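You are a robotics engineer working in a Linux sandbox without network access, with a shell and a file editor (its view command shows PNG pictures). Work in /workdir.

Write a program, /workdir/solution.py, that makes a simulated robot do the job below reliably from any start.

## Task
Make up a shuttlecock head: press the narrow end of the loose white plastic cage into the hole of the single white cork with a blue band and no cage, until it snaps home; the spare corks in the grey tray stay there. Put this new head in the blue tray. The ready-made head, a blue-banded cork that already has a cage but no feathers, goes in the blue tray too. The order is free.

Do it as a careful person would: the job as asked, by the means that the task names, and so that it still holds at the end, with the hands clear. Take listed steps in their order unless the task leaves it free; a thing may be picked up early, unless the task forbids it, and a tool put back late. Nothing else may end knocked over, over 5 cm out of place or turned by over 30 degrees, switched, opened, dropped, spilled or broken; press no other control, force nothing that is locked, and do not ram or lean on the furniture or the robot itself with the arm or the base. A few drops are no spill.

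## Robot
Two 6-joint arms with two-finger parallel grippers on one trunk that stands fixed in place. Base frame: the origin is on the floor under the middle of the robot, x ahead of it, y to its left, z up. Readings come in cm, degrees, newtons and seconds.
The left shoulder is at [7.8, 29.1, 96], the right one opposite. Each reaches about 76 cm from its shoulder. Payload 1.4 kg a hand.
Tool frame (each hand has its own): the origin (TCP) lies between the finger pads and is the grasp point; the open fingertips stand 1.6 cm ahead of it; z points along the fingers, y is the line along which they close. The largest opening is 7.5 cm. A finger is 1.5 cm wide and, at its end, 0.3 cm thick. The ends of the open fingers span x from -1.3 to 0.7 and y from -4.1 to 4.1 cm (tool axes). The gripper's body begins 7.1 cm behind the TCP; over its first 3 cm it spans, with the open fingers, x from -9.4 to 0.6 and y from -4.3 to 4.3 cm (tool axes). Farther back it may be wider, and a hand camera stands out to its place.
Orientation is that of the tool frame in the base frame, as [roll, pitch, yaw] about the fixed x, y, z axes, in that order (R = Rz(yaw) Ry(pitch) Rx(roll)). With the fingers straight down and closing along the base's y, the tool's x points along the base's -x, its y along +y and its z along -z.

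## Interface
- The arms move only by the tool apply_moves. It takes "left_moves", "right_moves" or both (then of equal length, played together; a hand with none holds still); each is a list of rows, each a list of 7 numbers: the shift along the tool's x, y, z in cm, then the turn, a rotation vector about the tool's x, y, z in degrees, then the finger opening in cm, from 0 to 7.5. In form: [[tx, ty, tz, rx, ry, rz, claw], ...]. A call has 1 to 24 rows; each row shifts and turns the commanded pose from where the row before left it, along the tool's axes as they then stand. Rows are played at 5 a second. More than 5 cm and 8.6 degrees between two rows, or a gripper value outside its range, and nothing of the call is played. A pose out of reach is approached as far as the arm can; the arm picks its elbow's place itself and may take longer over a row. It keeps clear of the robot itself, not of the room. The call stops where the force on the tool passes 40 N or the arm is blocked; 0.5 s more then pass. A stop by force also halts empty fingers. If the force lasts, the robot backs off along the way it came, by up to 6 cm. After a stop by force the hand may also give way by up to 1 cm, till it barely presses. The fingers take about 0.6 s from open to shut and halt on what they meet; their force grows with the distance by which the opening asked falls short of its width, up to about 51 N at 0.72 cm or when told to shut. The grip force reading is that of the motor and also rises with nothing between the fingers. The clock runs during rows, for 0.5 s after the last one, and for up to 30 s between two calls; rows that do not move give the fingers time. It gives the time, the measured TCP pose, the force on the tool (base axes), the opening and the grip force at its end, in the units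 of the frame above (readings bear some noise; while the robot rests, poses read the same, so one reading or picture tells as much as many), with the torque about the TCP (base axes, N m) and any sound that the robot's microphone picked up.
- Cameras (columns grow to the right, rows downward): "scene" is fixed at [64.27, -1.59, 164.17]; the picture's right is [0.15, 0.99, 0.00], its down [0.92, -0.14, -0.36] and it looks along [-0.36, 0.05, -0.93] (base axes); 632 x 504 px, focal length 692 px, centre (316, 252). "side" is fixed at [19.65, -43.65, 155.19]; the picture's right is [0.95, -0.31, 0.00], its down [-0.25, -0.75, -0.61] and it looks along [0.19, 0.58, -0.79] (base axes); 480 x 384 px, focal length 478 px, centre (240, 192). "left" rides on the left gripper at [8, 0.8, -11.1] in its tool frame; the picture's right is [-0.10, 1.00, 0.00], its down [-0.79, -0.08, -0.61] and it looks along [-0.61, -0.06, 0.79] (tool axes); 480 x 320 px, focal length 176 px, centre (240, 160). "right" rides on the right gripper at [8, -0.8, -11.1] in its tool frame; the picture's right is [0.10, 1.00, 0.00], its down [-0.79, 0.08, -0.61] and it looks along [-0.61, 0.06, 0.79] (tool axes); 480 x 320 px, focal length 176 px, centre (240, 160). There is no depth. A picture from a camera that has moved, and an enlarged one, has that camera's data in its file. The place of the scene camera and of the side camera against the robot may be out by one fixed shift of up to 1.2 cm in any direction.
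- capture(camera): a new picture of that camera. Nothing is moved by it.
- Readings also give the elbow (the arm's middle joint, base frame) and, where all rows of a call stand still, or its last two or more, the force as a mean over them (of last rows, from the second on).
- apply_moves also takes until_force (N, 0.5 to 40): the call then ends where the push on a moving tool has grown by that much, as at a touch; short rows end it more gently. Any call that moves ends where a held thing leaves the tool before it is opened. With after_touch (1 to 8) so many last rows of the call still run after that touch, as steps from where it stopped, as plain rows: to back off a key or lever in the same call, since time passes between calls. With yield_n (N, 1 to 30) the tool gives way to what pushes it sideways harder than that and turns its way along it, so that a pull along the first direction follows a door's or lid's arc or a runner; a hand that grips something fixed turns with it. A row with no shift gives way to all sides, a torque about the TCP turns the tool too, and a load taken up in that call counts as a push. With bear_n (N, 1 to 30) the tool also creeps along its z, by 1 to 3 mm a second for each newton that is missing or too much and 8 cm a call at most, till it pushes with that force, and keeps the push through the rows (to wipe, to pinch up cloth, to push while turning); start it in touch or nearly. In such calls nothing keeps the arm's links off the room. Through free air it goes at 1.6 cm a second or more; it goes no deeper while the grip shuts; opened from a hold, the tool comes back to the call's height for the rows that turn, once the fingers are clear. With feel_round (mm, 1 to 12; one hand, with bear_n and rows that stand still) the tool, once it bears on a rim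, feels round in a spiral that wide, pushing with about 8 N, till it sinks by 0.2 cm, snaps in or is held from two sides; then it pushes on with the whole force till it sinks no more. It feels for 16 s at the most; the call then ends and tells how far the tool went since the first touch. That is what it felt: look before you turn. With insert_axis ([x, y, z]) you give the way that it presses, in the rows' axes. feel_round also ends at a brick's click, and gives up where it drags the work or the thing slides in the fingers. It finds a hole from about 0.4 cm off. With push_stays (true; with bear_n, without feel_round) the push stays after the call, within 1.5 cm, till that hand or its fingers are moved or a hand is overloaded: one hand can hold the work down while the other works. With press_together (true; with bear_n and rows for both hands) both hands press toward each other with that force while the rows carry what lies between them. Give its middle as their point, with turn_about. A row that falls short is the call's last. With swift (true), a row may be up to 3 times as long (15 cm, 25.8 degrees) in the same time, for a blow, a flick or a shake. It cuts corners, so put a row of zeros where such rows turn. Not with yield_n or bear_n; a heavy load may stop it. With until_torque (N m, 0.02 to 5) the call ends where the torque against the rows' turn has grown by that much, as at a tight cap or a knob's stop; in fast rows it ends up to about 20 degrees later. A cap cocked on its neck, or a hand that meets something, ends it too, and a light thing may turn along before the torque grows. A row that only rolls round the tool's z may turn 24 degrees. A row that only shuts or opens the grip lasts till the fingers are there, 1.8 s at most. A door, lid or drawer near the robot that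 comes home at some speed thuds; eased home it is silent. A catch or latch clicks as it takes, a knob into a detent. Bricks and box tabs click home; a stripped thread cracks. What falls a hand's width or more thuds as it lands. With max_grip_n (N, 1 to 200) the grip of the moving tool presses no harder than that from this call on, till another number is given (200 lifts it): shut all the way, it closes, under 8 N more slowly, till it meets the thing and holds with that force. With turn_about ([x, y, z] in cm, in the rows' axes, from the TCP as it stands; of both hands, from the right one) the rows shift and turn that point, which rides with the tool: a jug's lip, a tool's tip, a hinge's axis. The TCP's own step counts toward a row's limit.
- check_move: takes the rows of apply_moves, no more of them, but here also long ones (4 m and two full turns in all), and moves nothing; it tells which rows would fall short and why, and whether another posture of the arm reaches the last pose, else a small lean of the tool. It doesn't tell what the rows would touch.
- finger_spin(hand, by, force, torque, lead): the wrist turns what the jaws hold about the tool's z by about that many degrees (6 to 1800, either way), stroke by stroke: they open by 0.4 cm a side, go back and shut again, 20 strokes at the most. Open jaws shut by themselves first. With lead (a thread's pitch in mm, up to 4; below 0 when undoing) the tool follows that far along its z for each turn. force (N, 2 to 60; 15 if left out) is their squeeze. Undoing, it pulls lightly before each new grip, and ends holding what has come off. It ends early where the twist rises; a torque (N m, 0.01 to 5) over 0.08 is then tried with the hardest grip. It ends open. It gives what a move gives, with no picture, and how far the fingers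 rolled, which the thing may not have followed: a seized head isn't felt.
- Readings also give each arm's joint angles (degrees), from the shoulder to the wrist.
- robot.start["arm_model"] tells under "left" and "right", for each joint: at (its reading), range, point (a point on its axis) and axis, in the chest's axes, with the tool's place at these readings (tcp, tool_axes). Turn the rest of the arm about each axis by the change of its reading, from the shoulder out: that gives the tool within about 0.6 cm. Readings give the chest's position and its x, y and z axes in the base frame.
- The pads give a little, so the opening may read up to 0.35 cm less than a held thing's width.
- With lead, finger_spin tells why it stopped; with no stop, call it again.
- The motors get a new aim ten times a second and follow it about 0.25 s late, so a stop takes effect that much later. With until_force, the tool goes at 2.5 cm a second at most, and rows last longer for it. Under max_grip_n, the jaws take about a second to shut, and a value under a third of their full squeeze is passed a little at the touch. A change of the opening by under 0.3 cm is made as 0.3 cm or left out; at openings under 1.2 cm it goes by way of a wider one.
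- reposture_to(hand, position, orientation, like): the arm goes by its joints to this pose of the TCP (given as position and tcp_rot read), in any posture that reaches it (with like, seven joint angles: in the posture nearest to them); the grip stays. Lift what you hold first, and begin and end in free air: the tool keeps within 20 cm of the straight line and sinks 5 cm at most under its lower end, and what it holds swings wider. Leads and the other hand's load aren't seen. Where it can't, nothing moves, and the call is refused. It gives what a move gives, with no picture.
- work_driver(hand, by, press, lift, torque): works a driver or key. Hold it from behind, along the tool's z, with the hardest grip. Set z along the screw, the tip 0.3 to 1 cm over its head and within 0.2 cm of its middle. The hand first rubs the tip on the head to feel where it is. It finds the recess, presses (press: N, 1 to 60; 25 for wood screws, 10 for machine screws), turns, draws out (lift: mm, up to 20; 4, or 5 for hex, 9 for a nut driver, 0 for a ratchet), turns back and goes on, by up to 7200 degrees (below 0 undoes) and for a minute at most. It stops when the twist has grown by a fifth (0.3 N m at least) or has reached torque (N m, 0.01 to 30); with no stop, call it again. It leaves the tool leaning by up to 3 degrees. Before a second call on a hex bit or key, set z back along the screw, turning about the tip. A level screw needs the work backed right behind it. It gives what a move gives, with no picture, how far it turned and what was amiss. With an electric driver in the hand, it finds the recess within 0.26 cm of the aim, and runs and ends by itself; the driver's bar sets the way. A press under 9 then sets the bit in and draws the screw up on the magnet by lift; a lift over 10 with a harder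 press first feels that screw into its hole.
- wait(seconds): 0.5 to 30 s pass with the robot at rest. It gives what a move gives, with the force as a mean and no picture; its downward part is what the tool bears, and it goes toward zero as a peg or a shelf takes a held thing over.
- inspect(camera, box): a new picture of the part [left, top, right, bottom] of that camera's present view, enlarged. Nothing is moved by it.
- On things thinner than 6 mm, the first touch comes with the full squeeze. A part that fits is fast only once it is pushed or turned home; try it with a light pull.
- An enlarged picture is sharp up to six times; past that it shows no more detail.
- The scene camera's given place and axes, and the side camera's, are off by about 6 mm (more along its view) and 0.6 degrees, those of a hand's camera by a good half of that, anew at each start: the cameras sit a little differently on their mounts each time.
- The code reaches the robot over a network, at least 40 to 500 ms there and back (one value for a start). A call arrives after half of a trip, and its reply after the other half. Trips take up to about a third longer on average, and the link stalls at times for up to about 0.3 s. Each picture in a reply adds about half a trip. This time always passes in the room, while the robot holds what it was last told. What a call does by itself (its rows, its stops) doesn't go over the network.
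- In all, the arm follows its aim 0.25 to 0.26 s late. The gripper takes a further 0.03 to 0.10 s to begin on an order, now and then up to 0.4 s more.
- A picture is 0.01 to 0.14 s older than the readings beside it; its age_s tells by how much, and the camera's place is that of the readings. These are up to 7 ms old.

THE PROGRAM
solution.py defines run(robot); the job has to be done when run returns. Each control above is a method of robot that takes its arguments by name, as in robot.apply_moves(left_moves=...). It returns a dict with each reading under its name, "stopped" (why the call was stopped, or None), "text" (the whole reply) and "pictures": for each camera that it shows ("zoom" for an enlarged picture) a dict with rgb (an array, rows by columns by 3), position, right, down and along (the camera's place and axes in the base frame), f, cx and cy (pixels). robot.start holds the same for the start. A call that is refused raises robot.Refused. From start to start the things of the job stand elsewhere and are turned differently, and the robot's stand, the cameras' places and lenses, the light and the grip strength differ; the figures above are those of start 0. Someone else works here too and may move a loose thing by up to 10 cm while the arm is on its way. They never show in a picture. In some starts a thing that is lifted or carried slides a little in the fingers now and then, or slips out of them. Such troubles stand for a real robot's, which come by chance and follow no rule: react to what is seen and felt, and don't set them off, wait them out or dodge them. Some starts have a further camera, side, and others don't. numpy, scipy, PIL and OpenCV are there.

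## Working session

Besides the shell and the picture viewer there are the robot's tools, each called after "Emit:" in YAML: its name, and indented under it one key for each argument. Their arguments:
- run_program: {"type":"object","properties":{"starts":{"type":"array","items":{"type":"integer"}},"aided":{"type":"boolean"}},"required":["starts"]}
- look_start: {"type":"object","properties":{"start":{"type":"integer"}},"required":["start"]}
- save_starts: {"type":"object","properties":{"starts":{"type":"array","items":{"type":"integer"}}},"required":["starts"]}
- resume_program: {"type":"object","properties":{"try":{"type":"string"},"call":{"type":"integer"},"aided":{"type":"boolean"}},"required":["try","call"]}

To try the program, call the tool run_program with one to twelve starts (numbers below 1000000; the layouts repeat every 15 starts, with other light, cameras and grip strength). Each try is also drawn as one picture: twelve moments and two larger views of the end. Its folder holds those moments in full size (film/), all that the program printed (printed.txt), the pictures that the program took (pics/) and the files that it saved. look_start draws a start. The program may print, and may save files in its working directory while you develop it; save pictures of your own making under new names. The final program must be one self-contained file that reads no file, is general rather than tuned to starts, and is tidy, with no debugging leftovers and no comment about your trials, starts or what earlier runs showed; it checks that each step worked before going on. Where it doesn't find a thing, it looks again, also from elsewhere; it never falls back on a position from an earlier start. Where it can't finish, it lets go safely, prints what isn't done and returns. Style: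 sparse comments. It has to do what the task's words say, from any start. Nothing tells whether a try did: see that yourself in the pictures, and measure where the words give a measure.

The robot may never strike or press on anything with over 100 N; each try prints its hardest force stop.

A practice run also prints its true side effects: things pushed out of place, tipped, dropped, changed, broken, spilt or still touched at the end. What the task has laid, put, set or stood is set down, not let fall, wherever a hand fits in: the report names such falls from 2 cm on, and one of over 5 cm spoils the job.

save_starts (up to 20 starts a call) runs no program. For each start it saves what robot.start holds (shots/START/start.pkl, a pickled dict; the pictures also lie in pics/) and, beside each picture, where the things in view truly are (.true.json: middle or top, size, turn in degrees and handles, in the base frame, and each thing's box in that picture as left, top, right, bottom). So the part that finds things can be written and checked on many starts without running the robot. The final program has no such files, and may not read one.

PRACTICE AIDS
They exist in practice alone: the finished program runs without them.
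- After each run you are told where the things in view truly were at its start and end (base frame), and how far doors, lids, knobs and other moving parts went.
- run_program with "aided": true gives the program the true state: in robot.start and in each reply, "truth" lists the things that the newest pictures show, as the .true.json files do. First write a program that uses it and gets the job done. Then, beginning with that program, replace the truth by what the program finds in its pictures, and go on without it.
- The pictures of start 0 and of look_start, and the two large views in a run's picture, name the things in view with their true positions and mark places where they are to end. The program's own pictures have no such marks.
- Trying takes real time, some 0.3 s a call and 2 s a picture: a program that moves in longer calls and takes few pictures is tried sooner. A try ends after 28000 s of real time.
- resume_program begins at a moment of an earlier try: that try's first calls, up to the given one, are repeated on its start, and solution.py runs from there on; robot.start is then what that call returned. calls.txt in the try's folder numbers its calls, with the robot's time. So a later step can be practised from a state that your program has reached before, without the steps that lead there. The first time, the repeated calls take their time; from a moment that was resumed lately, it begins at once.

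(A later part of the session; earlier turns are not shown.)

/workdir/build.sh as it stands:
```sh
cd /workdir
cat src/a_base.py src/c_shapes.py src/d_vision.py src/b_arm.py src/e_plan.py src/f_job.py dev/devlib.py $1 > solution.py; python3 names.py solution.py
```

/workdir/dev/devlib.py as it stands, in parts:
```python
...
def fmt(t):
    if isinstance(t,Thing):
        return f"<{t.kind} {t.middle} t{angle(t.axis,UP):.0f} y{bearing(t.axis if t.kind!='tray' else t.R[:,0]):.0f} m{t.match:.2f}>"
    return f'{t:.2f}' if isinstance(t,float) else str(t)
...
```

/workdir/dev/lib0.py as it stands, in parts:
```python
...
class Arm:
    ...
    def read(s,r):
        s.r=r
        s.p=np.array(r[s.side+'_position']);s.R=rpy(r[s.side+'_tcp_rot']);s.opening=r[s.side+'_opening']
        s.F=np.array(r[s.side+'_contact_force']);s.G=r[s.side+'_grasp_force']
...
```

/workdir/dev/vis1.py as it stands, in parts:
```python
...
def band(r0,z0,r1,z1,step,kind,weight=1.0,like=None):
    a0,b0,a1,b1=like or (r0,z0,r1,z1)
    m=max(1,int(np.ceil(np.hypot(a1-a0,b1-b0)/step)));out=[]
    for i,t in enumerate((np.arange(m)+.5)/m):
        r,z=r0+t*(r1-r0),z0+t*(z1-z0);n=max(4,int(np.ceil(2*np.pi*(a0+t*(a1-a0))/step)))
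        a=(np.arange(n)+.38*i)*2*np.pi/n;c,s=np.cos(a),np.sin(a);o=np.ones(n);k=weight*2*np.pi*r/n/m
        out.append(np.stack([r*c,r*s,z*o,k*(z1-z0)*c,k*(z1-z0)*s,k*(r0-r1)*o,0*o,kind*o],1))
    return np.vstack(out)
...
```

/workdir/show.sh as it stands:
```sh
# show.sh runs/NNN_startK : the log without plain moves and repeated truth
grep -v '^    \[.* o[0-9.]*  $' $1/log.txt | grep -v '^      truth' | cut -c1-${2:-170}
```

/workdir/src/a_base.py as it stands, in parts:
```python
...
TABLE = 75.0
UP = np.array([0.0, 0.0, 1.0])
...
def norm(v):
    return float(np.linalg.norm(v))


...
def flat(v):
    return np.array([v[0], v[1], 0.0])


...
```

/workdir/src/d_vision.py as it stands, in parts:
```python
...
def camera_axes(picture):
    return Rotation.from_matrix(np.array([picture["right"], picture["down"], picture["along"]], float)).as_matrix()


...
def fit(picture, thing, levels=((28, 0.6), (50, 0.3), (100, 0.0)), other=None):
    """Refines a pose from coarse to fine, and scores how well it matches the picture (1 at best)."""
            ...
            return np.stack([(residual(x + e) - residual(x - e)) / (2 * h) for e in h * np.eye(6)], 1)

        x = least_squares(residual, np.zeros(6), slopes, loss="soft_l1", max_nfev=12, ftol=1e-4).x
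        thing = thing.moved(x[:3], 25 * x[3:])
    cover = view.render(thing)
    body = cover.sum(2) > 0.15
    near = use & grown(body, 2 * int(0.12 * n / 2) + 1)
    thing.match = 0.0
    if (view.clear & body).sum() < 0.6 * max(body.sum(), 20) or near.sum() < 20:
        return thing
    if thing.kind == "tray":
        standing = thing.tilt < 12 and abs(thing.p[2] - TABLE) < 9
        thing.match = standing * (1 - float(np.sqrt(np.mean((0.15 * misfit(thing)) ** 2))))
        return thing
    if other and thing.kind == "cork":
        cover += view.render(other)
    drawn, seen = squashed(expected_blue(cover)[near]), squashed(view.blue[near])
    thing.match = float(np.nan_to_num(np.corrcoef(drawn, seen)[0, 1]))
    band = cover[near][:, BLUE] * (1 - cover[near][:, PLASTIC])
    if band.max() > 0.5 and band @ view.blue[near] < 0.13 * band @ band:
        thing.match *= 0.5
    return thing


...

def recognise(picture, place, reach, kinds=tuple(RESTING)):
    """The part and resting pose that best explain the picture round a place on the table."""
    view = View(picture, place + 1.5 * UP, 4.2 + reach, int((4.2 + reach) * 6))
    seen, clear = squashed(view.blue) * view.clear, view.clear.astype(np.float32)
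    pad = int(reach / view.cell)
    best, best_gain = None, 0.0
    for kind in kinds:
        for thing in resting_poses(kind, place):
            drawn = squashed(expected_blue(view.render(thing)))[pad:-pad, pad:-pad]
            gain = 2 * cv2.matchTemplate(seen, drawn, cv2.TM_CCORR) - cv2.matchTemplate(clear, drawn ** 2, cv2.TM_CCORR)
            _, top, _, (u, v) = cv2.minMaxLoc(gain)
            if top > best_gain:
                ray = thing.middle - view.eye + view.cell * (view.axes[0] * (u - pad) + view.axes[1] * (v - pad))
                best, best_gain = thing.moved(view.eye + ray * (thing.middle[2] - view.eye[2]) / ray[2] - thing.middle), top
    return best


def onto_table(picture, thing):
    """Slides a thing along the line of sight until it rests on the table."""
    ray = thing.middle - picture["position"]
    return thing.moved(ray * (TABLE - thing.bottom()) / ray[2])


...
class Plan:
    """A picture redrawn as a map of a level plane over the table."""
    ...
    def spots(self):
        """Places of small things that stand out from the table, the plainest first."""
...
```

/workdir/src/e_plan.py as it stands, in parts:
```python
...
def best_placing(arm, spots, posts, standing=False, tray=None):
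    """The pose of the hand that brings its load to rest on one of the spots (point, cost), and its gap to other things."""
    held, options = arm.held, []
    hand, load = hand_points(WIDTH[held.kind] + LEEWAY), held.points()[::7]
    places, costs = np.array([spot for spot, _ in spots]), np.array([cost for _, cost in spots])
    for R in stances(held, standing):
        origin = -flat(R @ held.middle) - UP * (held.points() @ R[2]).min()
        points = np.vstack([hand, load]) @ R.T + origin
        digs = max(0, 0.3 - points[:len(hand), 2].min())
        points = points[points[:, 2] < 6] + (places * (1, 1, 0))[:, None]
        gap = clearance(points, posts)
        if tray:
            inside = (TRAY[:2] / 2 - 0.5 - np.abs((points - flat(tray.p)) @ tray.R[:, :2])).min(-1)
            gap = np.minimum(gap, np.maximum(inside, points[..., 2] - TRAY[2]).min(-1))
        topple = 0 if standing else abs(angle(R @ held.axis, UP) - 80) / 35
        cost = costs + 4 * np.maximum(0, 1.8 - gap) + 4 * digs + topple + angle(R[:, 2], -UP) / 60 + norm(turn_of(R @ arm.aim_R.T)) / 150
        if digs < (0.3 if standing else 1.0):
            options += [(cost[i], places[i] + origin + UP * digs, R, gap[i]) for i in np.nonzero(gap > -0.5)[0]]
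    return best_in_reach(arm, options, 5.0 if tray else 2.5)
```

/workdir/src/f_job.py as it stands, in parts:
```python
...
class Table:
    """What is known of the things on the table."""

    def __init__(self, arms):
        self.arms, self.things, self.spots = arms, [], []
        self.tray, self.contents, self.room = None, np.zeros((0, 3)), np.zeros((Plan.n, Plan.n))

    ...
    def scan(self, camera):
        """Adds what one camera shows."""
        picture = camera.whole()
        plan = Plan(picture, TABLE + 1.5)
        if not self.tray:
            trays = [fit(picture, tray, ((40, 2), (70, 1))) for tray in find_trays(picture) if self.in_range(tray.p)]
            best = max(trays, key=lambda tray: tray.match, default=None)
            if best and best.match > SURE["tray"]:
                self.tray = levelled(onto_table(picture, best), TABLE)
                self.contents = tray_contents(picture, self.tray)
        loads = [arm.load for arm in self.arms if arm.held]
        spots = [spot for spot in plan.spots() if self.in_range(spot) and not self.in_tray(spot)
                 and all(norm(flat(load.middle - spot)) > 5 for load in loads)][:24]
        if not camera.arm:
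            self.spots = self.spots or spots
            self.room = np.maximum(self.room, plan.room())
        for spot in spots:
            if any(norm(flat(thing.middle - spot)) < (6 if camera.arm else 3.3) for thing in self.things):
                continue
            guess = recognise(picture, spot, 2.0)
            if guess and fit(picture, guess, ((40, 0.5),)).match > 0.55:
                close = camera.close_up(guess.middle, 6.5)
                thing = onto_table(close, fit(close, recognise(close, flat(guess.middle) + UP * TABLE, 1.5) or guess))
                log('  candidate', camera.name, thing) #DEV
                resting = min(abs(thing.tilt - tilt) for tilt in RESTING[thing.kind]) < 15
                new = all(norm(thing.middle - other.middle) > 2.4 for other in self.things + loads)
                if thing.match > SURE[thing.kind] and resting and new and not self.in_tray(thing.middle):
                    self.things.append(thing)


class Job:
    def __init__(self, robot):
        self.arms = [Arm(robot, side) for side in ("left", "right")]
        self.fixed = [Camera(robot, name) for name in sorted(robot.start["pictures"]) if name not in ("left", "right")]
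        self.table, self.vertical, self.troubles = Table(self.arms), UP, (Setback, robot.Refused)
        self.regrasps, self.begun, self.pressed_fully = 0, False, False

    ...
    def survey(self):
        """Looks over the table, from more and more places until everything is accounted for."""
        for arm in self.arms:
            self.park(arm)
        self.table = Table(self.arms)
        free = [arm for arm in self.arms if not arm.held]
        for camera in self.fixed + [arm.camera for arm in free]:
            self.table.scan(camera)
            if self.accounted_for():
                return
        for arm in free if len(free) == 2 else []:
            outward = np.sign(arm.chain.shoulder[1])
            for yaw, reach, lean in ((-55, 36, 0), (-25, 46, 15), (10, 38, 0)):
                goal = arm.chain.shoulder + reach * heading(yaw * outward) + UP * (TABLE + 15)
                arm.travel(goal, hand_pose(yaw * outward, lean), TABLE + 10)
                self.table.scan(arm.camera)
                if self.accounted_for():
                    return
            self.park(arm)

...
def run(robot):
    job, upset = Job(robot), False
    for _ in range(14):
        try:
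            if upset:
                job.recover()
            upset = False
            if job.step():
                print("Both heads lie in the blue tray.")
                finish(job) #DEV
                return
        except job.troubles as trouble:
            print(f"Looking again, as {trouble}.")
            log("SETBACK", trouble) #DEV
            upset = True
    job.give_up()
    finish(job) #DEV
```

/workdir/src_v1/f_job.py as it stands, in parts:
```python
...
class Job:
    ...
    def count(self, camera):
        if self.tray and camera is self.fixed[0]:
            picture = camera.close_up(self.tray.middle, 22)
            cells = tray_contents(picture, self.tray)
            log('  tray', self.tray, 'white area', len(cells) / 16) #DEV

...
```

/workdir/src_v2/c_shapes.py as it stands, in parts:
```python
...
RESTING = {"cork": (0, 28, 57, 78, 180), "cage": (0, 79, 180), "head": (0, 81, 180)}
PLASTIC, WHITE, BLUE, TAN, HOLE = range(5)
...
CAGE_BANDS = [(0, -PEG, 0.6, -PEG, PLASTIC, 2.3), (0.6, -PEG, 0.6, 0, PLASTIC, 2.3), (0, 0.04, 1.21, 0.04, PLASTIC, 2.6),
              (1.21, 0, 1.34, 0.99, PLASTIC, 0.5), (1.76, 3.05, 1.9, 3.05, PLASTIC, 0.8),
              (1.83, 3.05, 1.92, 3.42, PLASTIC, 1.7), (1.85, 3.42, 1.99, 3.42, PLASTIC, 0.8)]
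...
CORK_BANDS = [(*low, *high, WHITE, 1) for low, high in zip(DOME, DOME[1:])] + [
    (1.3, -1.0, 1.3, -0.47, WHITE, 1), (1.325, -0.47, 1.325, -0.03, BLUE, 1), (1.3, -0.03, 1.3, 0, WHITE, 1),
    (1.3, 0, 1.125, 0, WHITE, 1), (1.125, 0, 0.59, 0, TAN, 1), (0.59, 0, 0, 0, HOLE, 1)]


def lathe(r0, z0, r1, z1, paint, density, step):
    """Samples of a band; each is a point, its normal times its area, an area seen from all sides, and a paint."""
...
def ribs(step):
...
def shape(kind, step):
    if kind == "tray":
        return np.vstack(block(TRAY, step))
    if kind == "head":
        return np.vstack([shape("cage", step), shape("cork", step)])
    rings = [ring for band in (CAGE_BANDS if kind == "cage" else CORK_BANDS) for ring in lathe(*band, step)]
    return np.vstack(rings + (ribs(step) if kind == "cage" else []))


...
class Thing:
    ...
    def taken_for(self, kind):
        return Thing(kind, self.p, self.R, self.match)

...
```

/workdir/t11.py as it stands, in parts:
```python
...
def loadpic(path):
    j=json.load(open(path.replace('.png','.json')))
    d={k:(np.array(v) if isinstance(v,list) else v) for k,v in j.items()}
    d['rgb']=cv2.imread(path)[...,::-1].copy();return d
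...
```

```bash
cd /workdir && bash show.sh runs/020_start6 190 | grep -v '  line\|  seat\|track' | head -80
```

```text
  candidate scene <head [63.91 13.46 76.59] t80 y84 m0.97>
  candidate scene <head [50.14 45.51 77.06] t93 y-59 m0.07>
  candidate scene <cage [51.36 15.53 77.12] t0 y179 m0.98>
  candidate left <cage [21.48 30.85 76.78] t57 y162 m0.38>
  candidate right <cage [47.99 37.43 76.83] t87 y-62 m0.54>
  candidate right <cage [47.95 37.44 76.83] t88 y-63 m0.54>
  candidate right <cage [ 32.53 -47.52  76.63] t69 y158 m0.52>
  candidate right <head [29.99 40.35 78.07] t168 y-20 m0.51>
  candidate left <cork [69.83 -3.75 76.46] t54 y167 m0.27>
  candidate left <cork [20.31 -4.75 76.06] t162 y44 m0.24>
  candidate left <cork [44.24 -4.09 76.58] t2 y-168 m0.99>
SURVEY <head [63.91 13.46 76.59] t80 y84 m0.97> <cage [51.36 15.53 77.12] t0 y179 m0.98> <cork [44.24 -4.09 76.58] t2 y-168 m0.99> <tray [ 55.02 -26.8   77.  ] t0 y173 m0.97> area 0.00
  closer <head [62.53 12.56 77.  ] t80 y82 m0.97>
  picked; level 75.36 mount [array([ 0.49,  0.03, -0.86])]
  held <head [2.21 0.13 1.42] t100 y-176 m0.97> grip at [-0.2  -0.02  1.  ] 1 spin 7.77 o 3.85
  tray plan None
  held <head [2.26 0.13 1.33] t100 y-176 m0.98> grip at [-0.15 -0.02  0.91] 1 spin 8.19 o 3.85
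  touched True above nominal 0.39
  candidate scene <head [ 48.94 -11.34  76.58] t80 y52 m0.96>
  candidate scene <cork [45.67 -3.28 76.58] t2 y130 m0.98>
  candidate scene <head [50.15 45.54 77.02] t92 y-60 m0.07>
  candidate scene <cage [51.36 15.53 77.12] t0 y179 m0.98>
SURVEY <head [ 48.94 -11.34  76.58] t80 y52 m0.96> <cork [45.67 -3.28 76.58] t2 y130 m0.98> <cage [51.36 15.53 77.12] t0 y179 m0.98> <tray [ 55.02 -26.8   77.  ] t0 y173 m0.97> area 0.00
  closer <head [ 47.64 -10.99  76.87] t77 y52 m0.97>
  picked; level 75.24 mount [array([ 0.92,  0.05, -0.71])]
  held <head [2.4  0.06 0.46] t98 y-179 m0.97> grip at [-0.03  0.03  0.13] 1 spin 16.55 o 3.85
  tray plan (array([ 53.33, -26.19,  79.96]), array([ 20.91, -36.22,  57.45]), np.float64(1.7408698388741781))
  tray by hand <tray [ 53.97 -26.73  76.87] t4 y172 m0.95> shift [-0.94 -0.01 -0.37]
  tray by hand <tray [ 54.02 -26.65  76.92] t4 y172 m0.94> shift [ 0.13 -0.03  0.05]
  touched True above nominal 0.20
  candidate scene <head [50.15 45.47 77.07] t93 y-58 m0.06>
  candidate scene <head [50.15 45.53 77.06] t93 y-59 m0.08>
  candidate scene <cage [51.36 15.53 77.12] t0 y-160 m0.98>
  candidate left <head [48.96 45.53 77.39] t101 y-47 m0.55>
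  candidate right <cage [47.78 36.84 76.82] t87 y-62 m0.54>
  candidate right <cage [ 32.23 -46.62  76.62] t81 y-94 m0.43>
  candidate left <cork [20.65 -4.61 76.04] t162 y45 m0.25>
  candidate left <cork [44.24 -4.02 76.58] t2 y-160 m0.99>
SURVEY <cage [51.36 15.53 77.12] t0 y-160 m0.98> <cork [44.24 -4.02 76.58] t2 y-160 m0.99> <tray [ 55.02 -26.8   77.  ] t0 y173 m0.97> area 15.94
  closer <cork [44.02 -2.78 77.11] t2 y-170 m0.98>
  picked; level 75.52 mount [array([ 0.92,  0.05, -0.7 ])]
  held <cork [-0.06  0.04  0.46] t178 y-33 m0.97> grip at [-0.06  0.03  0.31] 1 spin 11.93 o 2.59
  held <cork [-0.61  0.07  1.44] t178 y172 m0.00> grip at [-0.61  0.08  1.29] 12 spin 11.91 o 2.59
  touched True above nominal 0.30
  candidate scene <cork [43.    9.81 76.58] t1 y122 m0.98>
  candidate scene <head [50.14 45.55 77.05] t93 y-59 m0.08>
  candidate scene <head [50.15 45.54 77.05] t93 y-59 m0.08>
  candidate scene <cage [51.36 15.53 77.12] t0 y172 m0.98>
  candidate scene <cage [61.93 45.62 76.6 ] t81 y-0 m0.38>
SURVEY <cork [43.    9.81 76.58] t1 y122 m0.98> <cage [51.36 15.53 77.12] t0 y172 m0.98> <tray [ 55.02 -26.8   77.  ] t0 y173 m0.97> area 15.94
  closer <cage [50.14 14.73 77.38] t2 y-169 m0.99>
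  picked; level 75.25 mount [array([ 0.42,  0.01, -0.75])]
  held <cage [-0.05 -0.06  1.67] t168 y178 m0.99> grip at [-0.39 -0.04  0.06] 1 spin 6.81 o 3.83
  held <cage [-0.04 -0.04  1.66] t168 y178 m0.98> grip at [-0.39 -0.03  0.05] 1 spin 7.27 o 3.83
  closer <cork [41.61  8.82 76.93] t1 y176 m0.98>
  in line <cage [ 0.07 -0.05  1.53] t167 y178 m0.92> cork <cork [ 0.11 -0.04 -0.82] t1 y140 m0.80> tilt 1.67
  pushed 10 snap False
  in line <cage [ 0.06 -0.05  1.54] t167 y178 m0.92> cork <cork [ 0.08 -0.04 -0.81] t1 y125 m0.80> tilt 1.77
  pushed 14 snap False
  in line <cage [ 0.07 -0.05  1.54] t167 y178 m0.93> cork <cork [ 0.09 -0.05 -0.81] t1 y117 m0.80> tilt 1.85
  pushed 17 snap False
  in line <cage [ 0.07 -0.05  1.54] t167 y178 m0.92> cork <cork [ 0.1  -0.06 -0.84] t1 y127 m0.81> tilt 2.04
  pushed 20 snap False
  in line <cage [ 0.04 -0.05  1.54] t168 y178 m0.93> cork <cork [ 0.11 -0.07 -0.86] t1 y117 m0.80> tilt 1.55
    [274.6] l p[41.06  9.25 80.7 ] lag[ 0.47 -0.43  0.84] Fz3.3 o3.83  ['heard: snap']
  pushed 23 snap True
  lift off <head [ 0.01 -0.03  2.5 ] t171 y178 m0.78> True
  tray plan None
  held <head [ 0.   -0.03  2.52] t171 y178 m0.84> grip at [-0.39 -0.02  0.1 ] 1 spin 7.88 o 3.82
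  touched True above nominal 0.23
  candidate scene <head [45.79 -1.44 76.58] t80 y55 m0.97>
  candidate scene <head [50.15 45.51 77.06] t93 y-59 m0.07>
  candidate scene <head [50.14 45.53 77.06] t93 y-59 m0.08>
SURVEY <head [45.79 -1.44 76.58] t80 y55 m0.97> <tray [ 55.02 -26.8   77.  ] t0 y173 m0.97> area 15.75
  closer <head [44.32 -0.7  77.01] t78 y55 m0.98>
  picked; level 75.39 mount [array([ 0.92,  0.05, -0.71])]
  held <head [2.71 0.02 0.73] t92 y180 m0.98> grip at [0.26 0.03 0.65] 1 spin 17.76 o 3.78
  tray plan (array([ 59.46, -28.54,  80.38]), array([-13.85, -41.75,   7.28]), np.float64(0.6089769782203973))
  tray by hand <tray [ 54.58 -27.2   77.09] t0 y174 m0.00> shift [-0.44 -0.39 -0.3 ]
SETBACK the tray is not where it was
```

```bash
cd /workdir && bash show.sh runs/020_start8 190 | grep -v '  line\|  seat\|track' | head -90
```

```text
  candidate scene <head [53.33 19.18 76.6 ] t80 y84 m0.97>
  candidate scene <cork [31.34  4.22 76.58] t1 y-118 m0.98>
  candidate scene <cage [40.66 21.29 77.12] t0 y174 m0.98>
SURVEY <head [53.33 19.18 76.6 ] t80 y84 m0.97> <cork [31.34  4.22 76.58] t1 y-118 m0.98> <cage [40.66 21.29 77.12] t0 y174 m0.98> <tray [ 45.87 -22.06  77.  ] t0 y175 m0.96> area 0.00
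  closer <head [52.66 17.85 76.75] t83 y83 m0.93>
  picked; level 74.93 mount [array([-0.04, -0.08,  0.28])]
  held <head [-2.51  0.04  0.05] t96 y-1 m0.87> grip at [-0.08 -0.02 -0.22] 1 spin 12.72 o 3.76
  tray plan (array([ 43.52, -18.67,  77.7 ]), array([-15.69, -30.91, -84.93]), np.float64(-0.16157457146855148))
  held <head [-2.51  0.05  0.06] t96 y-2 m0.87> grip at [-0.08 -0.02 -0.21] 1 spin 8.46 o 3.76
  touched True above nominal 0.18
  candidate scene <head [40.53  0.76 76.6 ] t79 y77 m0.97>
  candidate scene <cork [31.34  4.22 76.58] t1 y-110 m0.98>
  candidate scene <cage [40.66 21.29 77.12] t0 y148 m0.98>
SURVEY <head [40.53  0.76 76.6 ] t79 y77 m0.97> <cork [31.34  4.22 76.58] t1 y-110 m0.98> <cage [40.66 21.29 77.12] t0 y148 m0.98> <tray [ 45.87 -22.07  77.  ] t0 y175 m0.96> area 0.00
  closer <head [39.54  0.33 77.01] t79 y74 m0.97>
  picked; level 75.34 mount [array([-0.05,  0.08,  0.1 ])]
  held <head [ 2.21 -0.04  0.31] t95 y178 m0.98> grip at [-0.23  0.03  0.08] 1 spin 0.34 o 3.79
  tray plan (array([ 44.65, -21.63,  79.29]), array([ 21.07, -24.59,  46.45]), np.float64(1.554218501312243))
  tray by hand <tray [ 45.11 -22.47  76.49] t3 y172 m0.96> shift [-0.7  -0.47 -0.85]
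  tray by hand <tray [ 45.18 -22.42  76.46] t2 y172 m0.96> shift [ 0.14  0.01 -0.03]
  touched True above nominal 0.27
  candidate scene <cork [31.34  4.22 76.58] t1 y-114 m0.98>
  candidate scene <cage [40.66 21.29 77.12] t0 y146 m0.98>
SURVEY <cork [31.34  4.22 76.58] t1 y-114 m0.98> <cage [40.66 21.29 77.12] t0 y146 m0.98> <tray [ 45.87 -22.07  77.  ] t0 y175 m0.96> area 14.62
  closer <cage [39.98 19.64 77.22] t1 y140 m0.99>
  picked; level 75.09 mount [array([-0.04, -0.08,  0.31])]
  held <cage [ 0.16 -0.02  1.8 ] t167 y177 m0.98> grip at [-0.21 -0.    0.19] 1 spin 8.95 o 3.83
  held <cage [ 0.19 -0.01  1.78] t169 y-180 m0.96> grip at [-0.13 -0.01  0.16] 1 spin 10.81 o 3.81
  closer <cork [30.48  2.56 76.88] t1 y106 m0.99>
  in line <cage [ 0.22 -0.01  1.73] t169 y179 m0.94> cork <cork [ 0.17 -0.03 -0.89] t1 y-176 m0.78> tilt 1.40
  pushed 10 snap False
  in line <cage [ 0.22 -0.01  1.73] t169 y179 m0.94> cork <cork [ 0.15 -0.02 -0.85] t1 y-178 m0.78> tilt 1.29
  pushed 14 snap False
  in line <cage [ 0.22 -0.01  1.73] t169 y179 m0.94> cork <cork [ 0.14 -0.02 -0.86] t1 y-178 m0.78> tilt 1.19
  pushed 17 snap False
  in line <cage [ 0.22 -0.01  1.73] t169 y179 m0.95> cork <cork [ 0.13 -0.02 -0.88] t1 y-177 m0.78> tilt 1.14
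  pushed 20 snap False
  in line <cage [ 0.22 -0.01  1.73] t169 y179 m0.94> cork <cork [ 0.13 -0.01 -0.88] t1 y176 m0.77> tilt 1.14
    [153.6] l p[30.25  2.96 80.95] lag[ 0.45 -0.49  0.71] Fz4.6 o3.81  ['heard: snap']
  pushed 23 snap True
  lift off <head [ 0.29 -0.01  2.73] t170 y-178 m0.79> True
  tray plan (array([ 47.26, -21.07,  80.21]), array([-24.31, -36.94, -21.23]), np.float64(-0.073688693932906))
  held <head [ 0.3  -0.01  2.71] t170 y-179 m0.78> grip at [-0.12 -0.01  0.29] 12 spin 10.71 o 3.81
  touched True above nominal 0.23
  candidate scene <cage [33.17 -2.67 77.13] t1 y-107 m0.92>
  candidate side <cage [38.3  51.05 76.86] t88 y-60 m0.51>
  candidate side <cage [38.31 50.85 76.92] t90 y-61 m0.50>
  candidate left <cork [59.65  4.09 76.41] t66 y123 m0.65>
  candidate left <head [39.09 49.69 76.86] t70 y-66 m0.27>
  candidate right <cork [59.47 -0.45 76.36] t74 y-116 m0.36>
  candidate right <cage [40.65 37.5  76.88] t89 y-58 m0.49>
  candidate right <cork [ 23.57 -26.    76.06] t162 y-149 m0.20>
  candidate right <cage [40.66 37.73 76.84] t88 y-57 m0.49>
  candidate left <cork [58.09  3.6  76.42] t64 y-178 m0.35>
  candidate left <cage [62.1  10.55 76.6 ] t72 y67 m0.59>
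  candidate left <head [ 48.78 -22.5   78.11] t124 y-73 m0.76>
  candidate left <cork [59.21  4.32 76.41] t67 y120 m0.34>
  candidate left <head [39.07 49.55 77.25] t97 y-58 m0.14>
  candidate left <cage [38.55 50.25 77.16] t15 y-73 m0.37>
  candidate right <cork [61.11  4.26 76.4 ] t67 y-155 m0.71>
  candidate right <cage [22.09  9.08 77.16] t8 y106 m0.64>
  candidate right <cork [60.53  4.49 76.4 ] t67 y-128 m0.34>
  candidate right <cage [42.28 50.66 76.78] t86 y-72 m0.53>
  candidate right <cage [42.27 50.67 76.77] t85 y-72 m0.53>
  candidate right <cork [59.98  1.52 76.31] t88 y-104 m0.39>
  candidate right <cage [ 66.51 -13.8   76.6 ] t81 y-63 m0.45>
SURVEY <cage [33.17 -2.67 77.13] t1 y-107 m0.92> <tray [ 45.87 -22.07  77.  ] t0 y175 m0.96> area 14.56
SETBACK a part was not found
  candidate scene <cage [33.17 -2.67 77.13] t2 y-109 m0.92>
  candidate side <cage [38.3  50.95 76.9 ] t89 y-60 m0.51>
  candidate side <cage [38.32 50.86 76.92] t90 y-61 m0.50>
  candidate side <cage [ 55.13 -16.98  76.51] t78 y144 m0.40>
  candidate left <cork [59.61  4.18 76.41] t66 y124 m0.63>
  candidate left <head [ 41.07 -25.66  77.58] t106 y-26 m0.00>
  candidate left <head [39.15 49.75 76.67] t85 y-59 m0.28>
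  candidate right <cork [59.7  -0.17 76.35] t76 y-115 m0.37>
  candidate right <cork [ 23.73 -25.73  75.97] t167 y-150 m0.20>
  candidate right <cage [40.78 38.06 76.93] t90 y-58 m0.50>
  candidate right <cage [40.99 38.37 76.78] t86 y-56 m0.48>
  candidate left <cork [58.06  3.7  76.42] t65 y-178 m0.35>
  candidate left <cork [20.16 -4.45 76.39] t136 y89 m0.29>
  candidate left <cage [ 65.86 -10.1   76.66] t83 y-143 m0.26>
  candidate left <cage [62.09 10.55 76.61] t70 y68 m0.62>
  candidate left <head [ 48.79 -22.36  78.13] t125 y-72 m0.76>
  candidate left <cork [59.23  4.29 76.41] t66 y120 m0.33>
  candidate left <head [38.95 49.48 76.71] t75 y-61 m0.13>
  candidate left <cage [38.63 50.25 77.16] t8 y-80 m0.37>
  candidate right <cork [61.01  4.23 76.4 ] t68 y-153 m0.32>
  candidate right <cage [22.46  9.29 77.17] t10 y99 m0.57>
  candidate right <cork [60.53  4.51 76.4 ] t68 y-127 m0.34>
```

```bash
cd /workdir && cat mont.py | head -30; ls runs/020_start8/pics/*_scene.png | head -8; ls runs/020_start6/pics/*_scene.png | head -8;  ls runs/020_start6/pics/*_right.png | head -20
```

```text
import sys,cv2,numpy as np
def mont(files,out,cols=3,w=632,label=True):
    ims=[]
    for f in files:
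        im=cv2.imread(f) if isinstance(f,str) else f
        h=int(im.shape[0]*w/im.shape[1])
        im=cv2.resize(im,(w,h),interpolation=cv2.INTER_CUBIC if w>im.shape[1] else cv2.INTER_AREA)
        if isinstance(f,str) and label: cv2.putText(im,f.replace('runs/','').replace('pics/','').replace('.png',''),(4,16),0,0.5,(0,255,255),1)
        ims.append(im)
    H=max(i.shape[0] for i in ims)
    ims=[np.pad(i,((0,H-i.shape[0]),(0,0),(0,0))) for i in ims]
    while len(ims)%cols: ims.append(np.zeros_like(ims[0]))
    cv2.imwrite(out,np.vstack([np.hstack(ims[i:i+cols]) for i in range(0,len(ims),cols)]))
if __name__=='__main__':
    mont(sys.argv[4:],sys.argv[1],int(sys.argv[2]),int(sys.argv[3]))
runs/020_start8/pics/000_scene.png
runs/020_start8/pics/006_scene.png
runs/020_start8/pics/049_scene.png
runs/020_start8/pics/096_scene.png
runs/020_start8/pics/190_scene.png
runs/020_start8/pics/234_scene.png
runs/020_start8/pics/282_scene.png
runs/020_start8/pics/328_scene.png
runs/020_start6/pics/000_scene.png
runs/020_start6/pics/007_scene.png
runs/020_start6/pics/069_scene.png
runs/020_start6/pics/119_scene.png
runs/020_start6/pics/183_scene.png
runs/020_start6/pics/265_scene.png
runs/020_start6/pics/295_scene.png
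runs/020_start6/pics/304_scene.png
runs/020_start6/pics/000_right.png
runs/020_start6/pics/015_right.png
runs/020_start6/pics/076_right.png
runs/020_start6/pics/095_right.png
runs/020_start6/pics/097_right.png
runs/020_start6/pics/127_right.png
runs/020_start6/pics/140_right.png
runs/020_start6/pics/270_right.png
runs/020_start6/pics/289_right.png
runs/020_start6/pics/298_right.png
runs/020_start6/pics/309_right.png
runs/020_start6/pics/318_right.png
runs/020_start6/pics/329_right.png
runs/020_start6/pics/340_right.png
runs/020_start6/pics/350_right.png
runs/020_start6/pics/359_right.png
runs/020_start6/pics/367_right.png
runs/020_start6/pics/376_right.png
```

```bash
cd /workdir && python3 mont.py v/m.png 3 500 runs/020_start8/pics/190_scene.png runs/020_start8/pics/191_zoom.png runs/020_start6/pics/007_scene.png runs/020_start6/pics/289_right.png runs/020_start6/pics/295_scene.png runs/020_start6/pics/298_right.png
```

```text
(no output)
```

View /workdir/v/m.png

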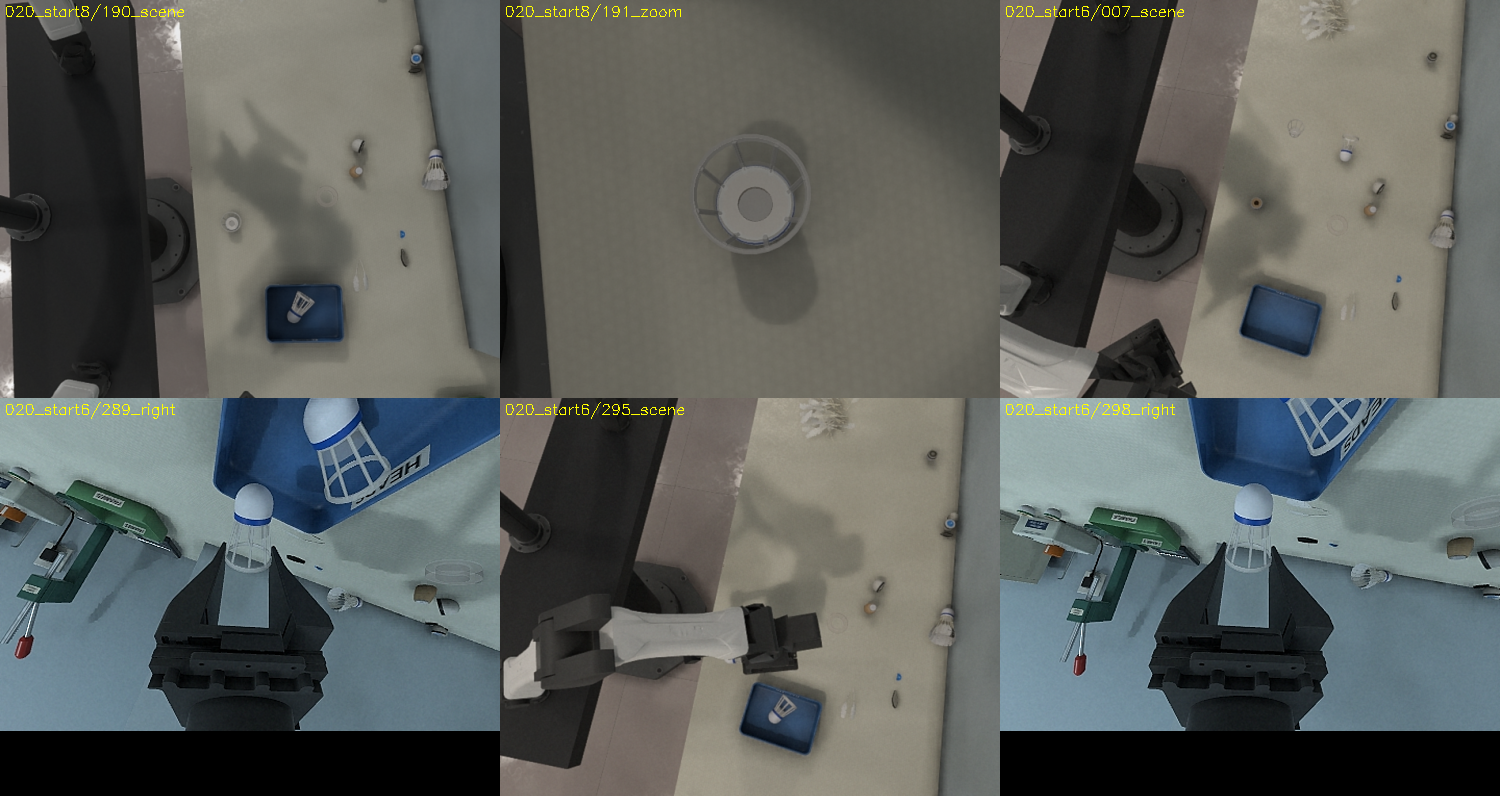

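```bash
cd /workdir && cat > t15.py <<'E'
import sys;sys.argv=sys.argv[:1]
exec(open('/workdir/t11.py').read().split("if __name__")[0])
pic=loadpic('/workdir/runs/020_start8/pics/191_zoom.png')
for k in ('cage','head'):
    g=recognise(pic,np.array([33.2,-2.7,75]),1.5,[k]);print(fmt(g),fmt(fit(pic,g)))
import glob
for f in sorted(glob.glob('/workdir/runs/020_start8/pics/00[7-9]_zoom.png'))+sorted(glob.glob('/workdir/runs/020_start8/pics/01[0-2]_zoom.png')):
    pic=loadpic(f);d=pic['along'];c=pic['position']+d*(77-pic['position'][2])/d[2]
    v=(np.array([pic['rgb'].shape[1]/2-pic['cx'],pic['rgb'].shape[0]/2-pic['cy'],pic['f']]))@camera_axes(pic);c=pic['position']+v*(77-pic['position'][2])/v[2];c[2]=75
    print(f[-12:],*[fmt(fit(pic,recognise(pic,c,1.5,[k]))) for k in ('cage','head','cork') if recognise(pic,c,1.5,[k])])
for n in ('007','069','119'):
    pic=loadpic(f'/workdir/runs/020_start6/pics/{n}_scene.png')
    plan=Plan(pic,TABLE+1.5);sp=plan.spots()
    near=[s for s in sp if norm(s[:2]-(45.7,-3.3))<4];print(n,len(sp),near)
    for s in near:
        g=recognise(pic,s,2.0);print(fmt(g),fmt(fit(pic,g,((40,0.5),))))
    u,v=((np.array([45.7,-3.3])-plan.corner)/plan.cell).astype(int)
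    cv2.imwrite(f'c{n}.png',cv2.resize(np.hstack([np.clip(plan.chroma*800+128,0,255)[v-40:v+40,u-40:u+40],plan.light[v-40:v+40,u-40:u+40]*200]).astype(np.uint8),None,fx=5,fy=5,interpolation=0))
E
python3 t15.py
```

```text
<cage [33.2  -2.7  77.12] t0 y0 m0.00> <cage [33.27 -3.05 80.65] t2 y-108 m0.92>
<head [33.2  -2.7  77.72] t180 y0 m0.00> <head [33.38 -3.46 83.74] t168 y108 m0.93>
007_zoom.png <cage [56.11 22.7  60.11] t4 y119 m0.73> <head [53.2  18.95 77.28] t79 y84 m0.97> <cork [53.53 18.45 74.3 ] t81 y84 m0.96>
008_zoom.png <cork [31.46  3.74 79.26] t1 y-118 m0.98>
009_zoom.png <cage [40.58 20.71 78.74] t0 y174 m0.98> <head [40.58 20.68 77.93] t0 y-162 m0.04> <cork [40.74 21.72 74.58] t161 y86 m0.85>
007 26 [array([45.75, -3.  , 75.  ])]
<cork [45.81 -3.34 76.58] t0 y0 m0.00> <cork [45.67 -3.68 77.77] t11 y88 m0.47>
069 26 [array([45.75, -3.  , 75.  ])]
<cork [45.81 -3.34 76.58] t0 y0 m0.00> <cork [45.64 -3.37 76.76] t7 y89 m0.94>
119 25 [array([45.75, -3.  , 75.  ])]
<cork [45.81 -3.34 76.58] t0 y0 m0.00> <cork [45.64 -3.64 77.59] t11 y75 m0.47>
```

```bash
cd /workdir && python3 - <<'E'
def sub(path,a,b,count=1):
    s=open(path).read()
    assert a in s,(path,a)
    open(path,'w').write(s.replace(a,b,count))
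S='src/c_shapes.py';V='src/d_vision.py';P='src/e_plan.py';J='src/f_job.py'
sub(S,'''    if kind == "head":
        return np.vstack([shape("cage", step), shape("cork", step)])
    rings = [ring for band in (CAGE_BANDS if kind == "cage" else CORK_BANDS) for ring in lathe(*band, step)]
    return np.vstack(rings + (ribs(step) if kind == "cage" else []))
''','''    bands = {"cage": CAGE_BANDS, "cork": CORK_BANDS + CORK_TOP, "head": CAGE_BANDS + CORK_BANDS}[kind]
    return np.vstack([ring for band in bands for ring in lathe(*band, step)] + ([] if kind == "cork" else ribs(step)))
''')
sub(S,'''    (1.3, -1.0, 1.3, -0.47, WHITE, 1), (1.325, -0.47, 1.325, -0.03, BLUE, 1), (1.3, -0.03, 1.3, 0, WHITE, 1),
    (1.3, 0, 1.125, 0, WHITE, 1), (1.125, 0, 0.59, 0, TAN, 1), (0.59, 0, 0, 0, HOLE, 1)]
''','''    (1.3, -1.0, 1.3, -0.47, WHITE, 1), (1.325, -0.47, 1.325, -0.03, BLUE, 1), (1.3, -0.03, 1.3, 0, WHITE, 1), (1.3, 0, 1.125, 0, WHITE, 1)]
CORK_TOP = [(1.125, 0, 0.59, 0, TAN, 1), (0.59, 0, 0, 0, HOLE, 1)]
''')
sub(V,'''    if (view.clear & body).sum() < 0.6 * max(body.sum(), 20) or near.sum() < 20:''','''    if (view.clear & body).sum() < (0.2 if thing.kind == "tray" else 0.6) * max(body.sum(), 20) or near.sum() < 20:''')
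sub(V,'''    if band.max() > 0.5 and band''','''    if n > 45 and band.max() > 0.5 and band''')
sub(V,'def recognise(picture, place, reach, kinds=tuple(RESTING)):','def recognise(picture, place, reach, kinds):')
sub(J,'''    def __init__(self, arms):
        self.arms, self.things, self.spots = arms, [], []''','''    def __init__(self, arms, kinds=tuple(RESTING)):
        self.arms, self.kinds, self.things, self.spots = arms, kinds, [], []''')
sub(J,'recognise(picture, spot, 2.0)','recognise(picture, spot, 2.0, self.kinds)')
sub(J,'recognise(close, flat(guess.middle) + UP * TABLE, 1.5)','recognise(close, flat(guess.middle) + UP * TABLE, 1.5, self.kinds)')
sub(J,'''        self.table = Table(self.arms)
''','''        self.table = Table(self.arms, ["head"]) if self.snapped else Table(self.arms)
''')
sub(P,'4 * np.maximum(0, 1.8 - gap) + 4 * digs + topple','3.5 * np.maximum(0, 1.1 - gap) + 0.7 * np.maximum(0, 2.2 - gap) + 4 * digs + topple')
E
bash build.sh; sed -i 's/g=recognise(pic,s,2.0)/g=recognise(pic,s,2.0,tuple(RESTING))/' t15.py; python3 t15.py; cat t7.py | head -30
```

```text
undefined: []
<cage [33.2  -2.7  77.12] t0 y0 m0.00> <cage [33.27 -3.05 80.65] t2 y-108 m0.92>
<head [33.17 -3.04 77.98] t0 y0 m0.00> <head [33.27 -3.06 79.57] t1 y-151 m0.98>
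007_zoom.png <cage [56.11 22.7  60.11] t4 y119 m0.73> <head [53.2  18.95 77.28] t79 y84 m0.97> <cork [53.53 18.45 74.3 ] t81 y84 m0.96>
008_zoom.png <cork [31.46  3.74 79.26] t1 y-118 m0.98>
009_zoom.png <cage [40.58 20.71 78.74] t0 y174 m0.98> <head [40.59 20.75 77.71] t0 y172 m0.34> <cork [40.74 21.72 74.58] t161 y86 m0.85>
007 26 [array([45.75, -3.  , 75.  ])]
<cork [45.81 -3.34 76.58] t0 y0 m0.00> <cork [45.67 -3.68 77.77] t11 y88 m0.94>
069 26 [array([45.75, -3.  , 75.  ])]
<cork [45.81 -3.34 76.58] t0 y0 m0.00> <cork [45.64 -3.37 76.76] t7 y89 m0.94>
119 25 [array([45.75, -3.  , 75.  ])]
<cork [45.81 -3.34 76.58] t0 y0 m0.00> <cork [45.64 -3.64 77.59] t11 y75 m0.94>
for f in('src/a_base.py','src/b_arm.py','src/c_shapes.py','src/d_vision.py','dev/devlib.py'):exec(open(f).read())
import json,glob,sys
def truth(i):
    T={}
    for f in glob.glob(f'shots/{i}/pics/*.true.json'):
        d=json.load(open(f));d=d['things'] if isinstance(d,dict) and 'things' in d else d
        for t in d:T[(t['name'],tuple(t['centre']))]=t
    return list(T.values())
for i in map(int,sys.argv[2:]):
    s=pickle.load(open(f'shots/{i}/start.pkl','rb'));T=truth(i)
    for cam in sys.argv[1].split(','):
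        if cam not in s['pictures']:continue
        pic=s['pictures'][cam];t0=time.time();out=[]
        sp=[x for x in Plan(pic,TABLE+1.5).spots() if x[0]>20 and min(norm(flat(x)-[6,30,0]),norm(flat(x)-[6,-30,0]))<70]
        for x in sp[:20]:
            th=recognise(pic,x,2.0)
            if th is None:continue
            th=onto_table(pic,fit(pic,th,((40,.5),)))
            n=min(T,key=lambda t:norm(t['centre']-th.middle));d=norm(n['centre']-th.middle)
            if th.match>.5:out.append(f"{th.kind}{angle(th.axis,UP):.0f}:{th.match:.2f}={n['name'][:7] if d<3.5 else th.middle.round()}({d:.1f})")
        tr=[onto_table(pic,fit(pic,t,((40,2),(70,1)))) for t in find_trays(pic)];n=[t for t in T if t['name']=='heads tray'][0]
        tr=sorted(tr,key=lambda t:-t.match)
        print(i,cam,len(sp),f'{time.time()-t0:.1f}s',' '.join(out),'|',[f"{t.match:.2f} {(t.p-n['centre'])[:2].round(1)} {(bearing(t.R[:,0])-n['yaw']+90)%180-90:.0f}" for t in tr[:2]])
```

```bash
cd /workdir && python3 - <<'E'
def sub(path,a,b,count=1):
    s=open(path).read()
    assert a in s,(path,a)
    open(path,'w').write(s.replace(a,b,count))
V='src/d_vision.py';J='src/f_job.py'
sub(V,'def onto_table(','''def identify(picture, guess):
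    """Fits a part; what looks like a cage may have a cork under it."""
    thing = fit(picture, guess)
    other = fit(picture, thing.taken_for("head")) if thing.kind == "cage" else thing
    return other if other.match > thing.match else thing


def onto_table(''')
sub(J,'onto_table(close, fit(close, recognise(','onto_table(close, identify(close, recognise(')
sub(J,'''            upset = True
''','''            upset = True
            if repeated(trouble): break #DEV
''')
open('dev/devlib.py','a').write('''SAID=[]
def repeated(t):
    SAID.append(str(t));return SAID.count(str(t))>3
''')
E
bash build.sh
```

```text
undefined: []
```

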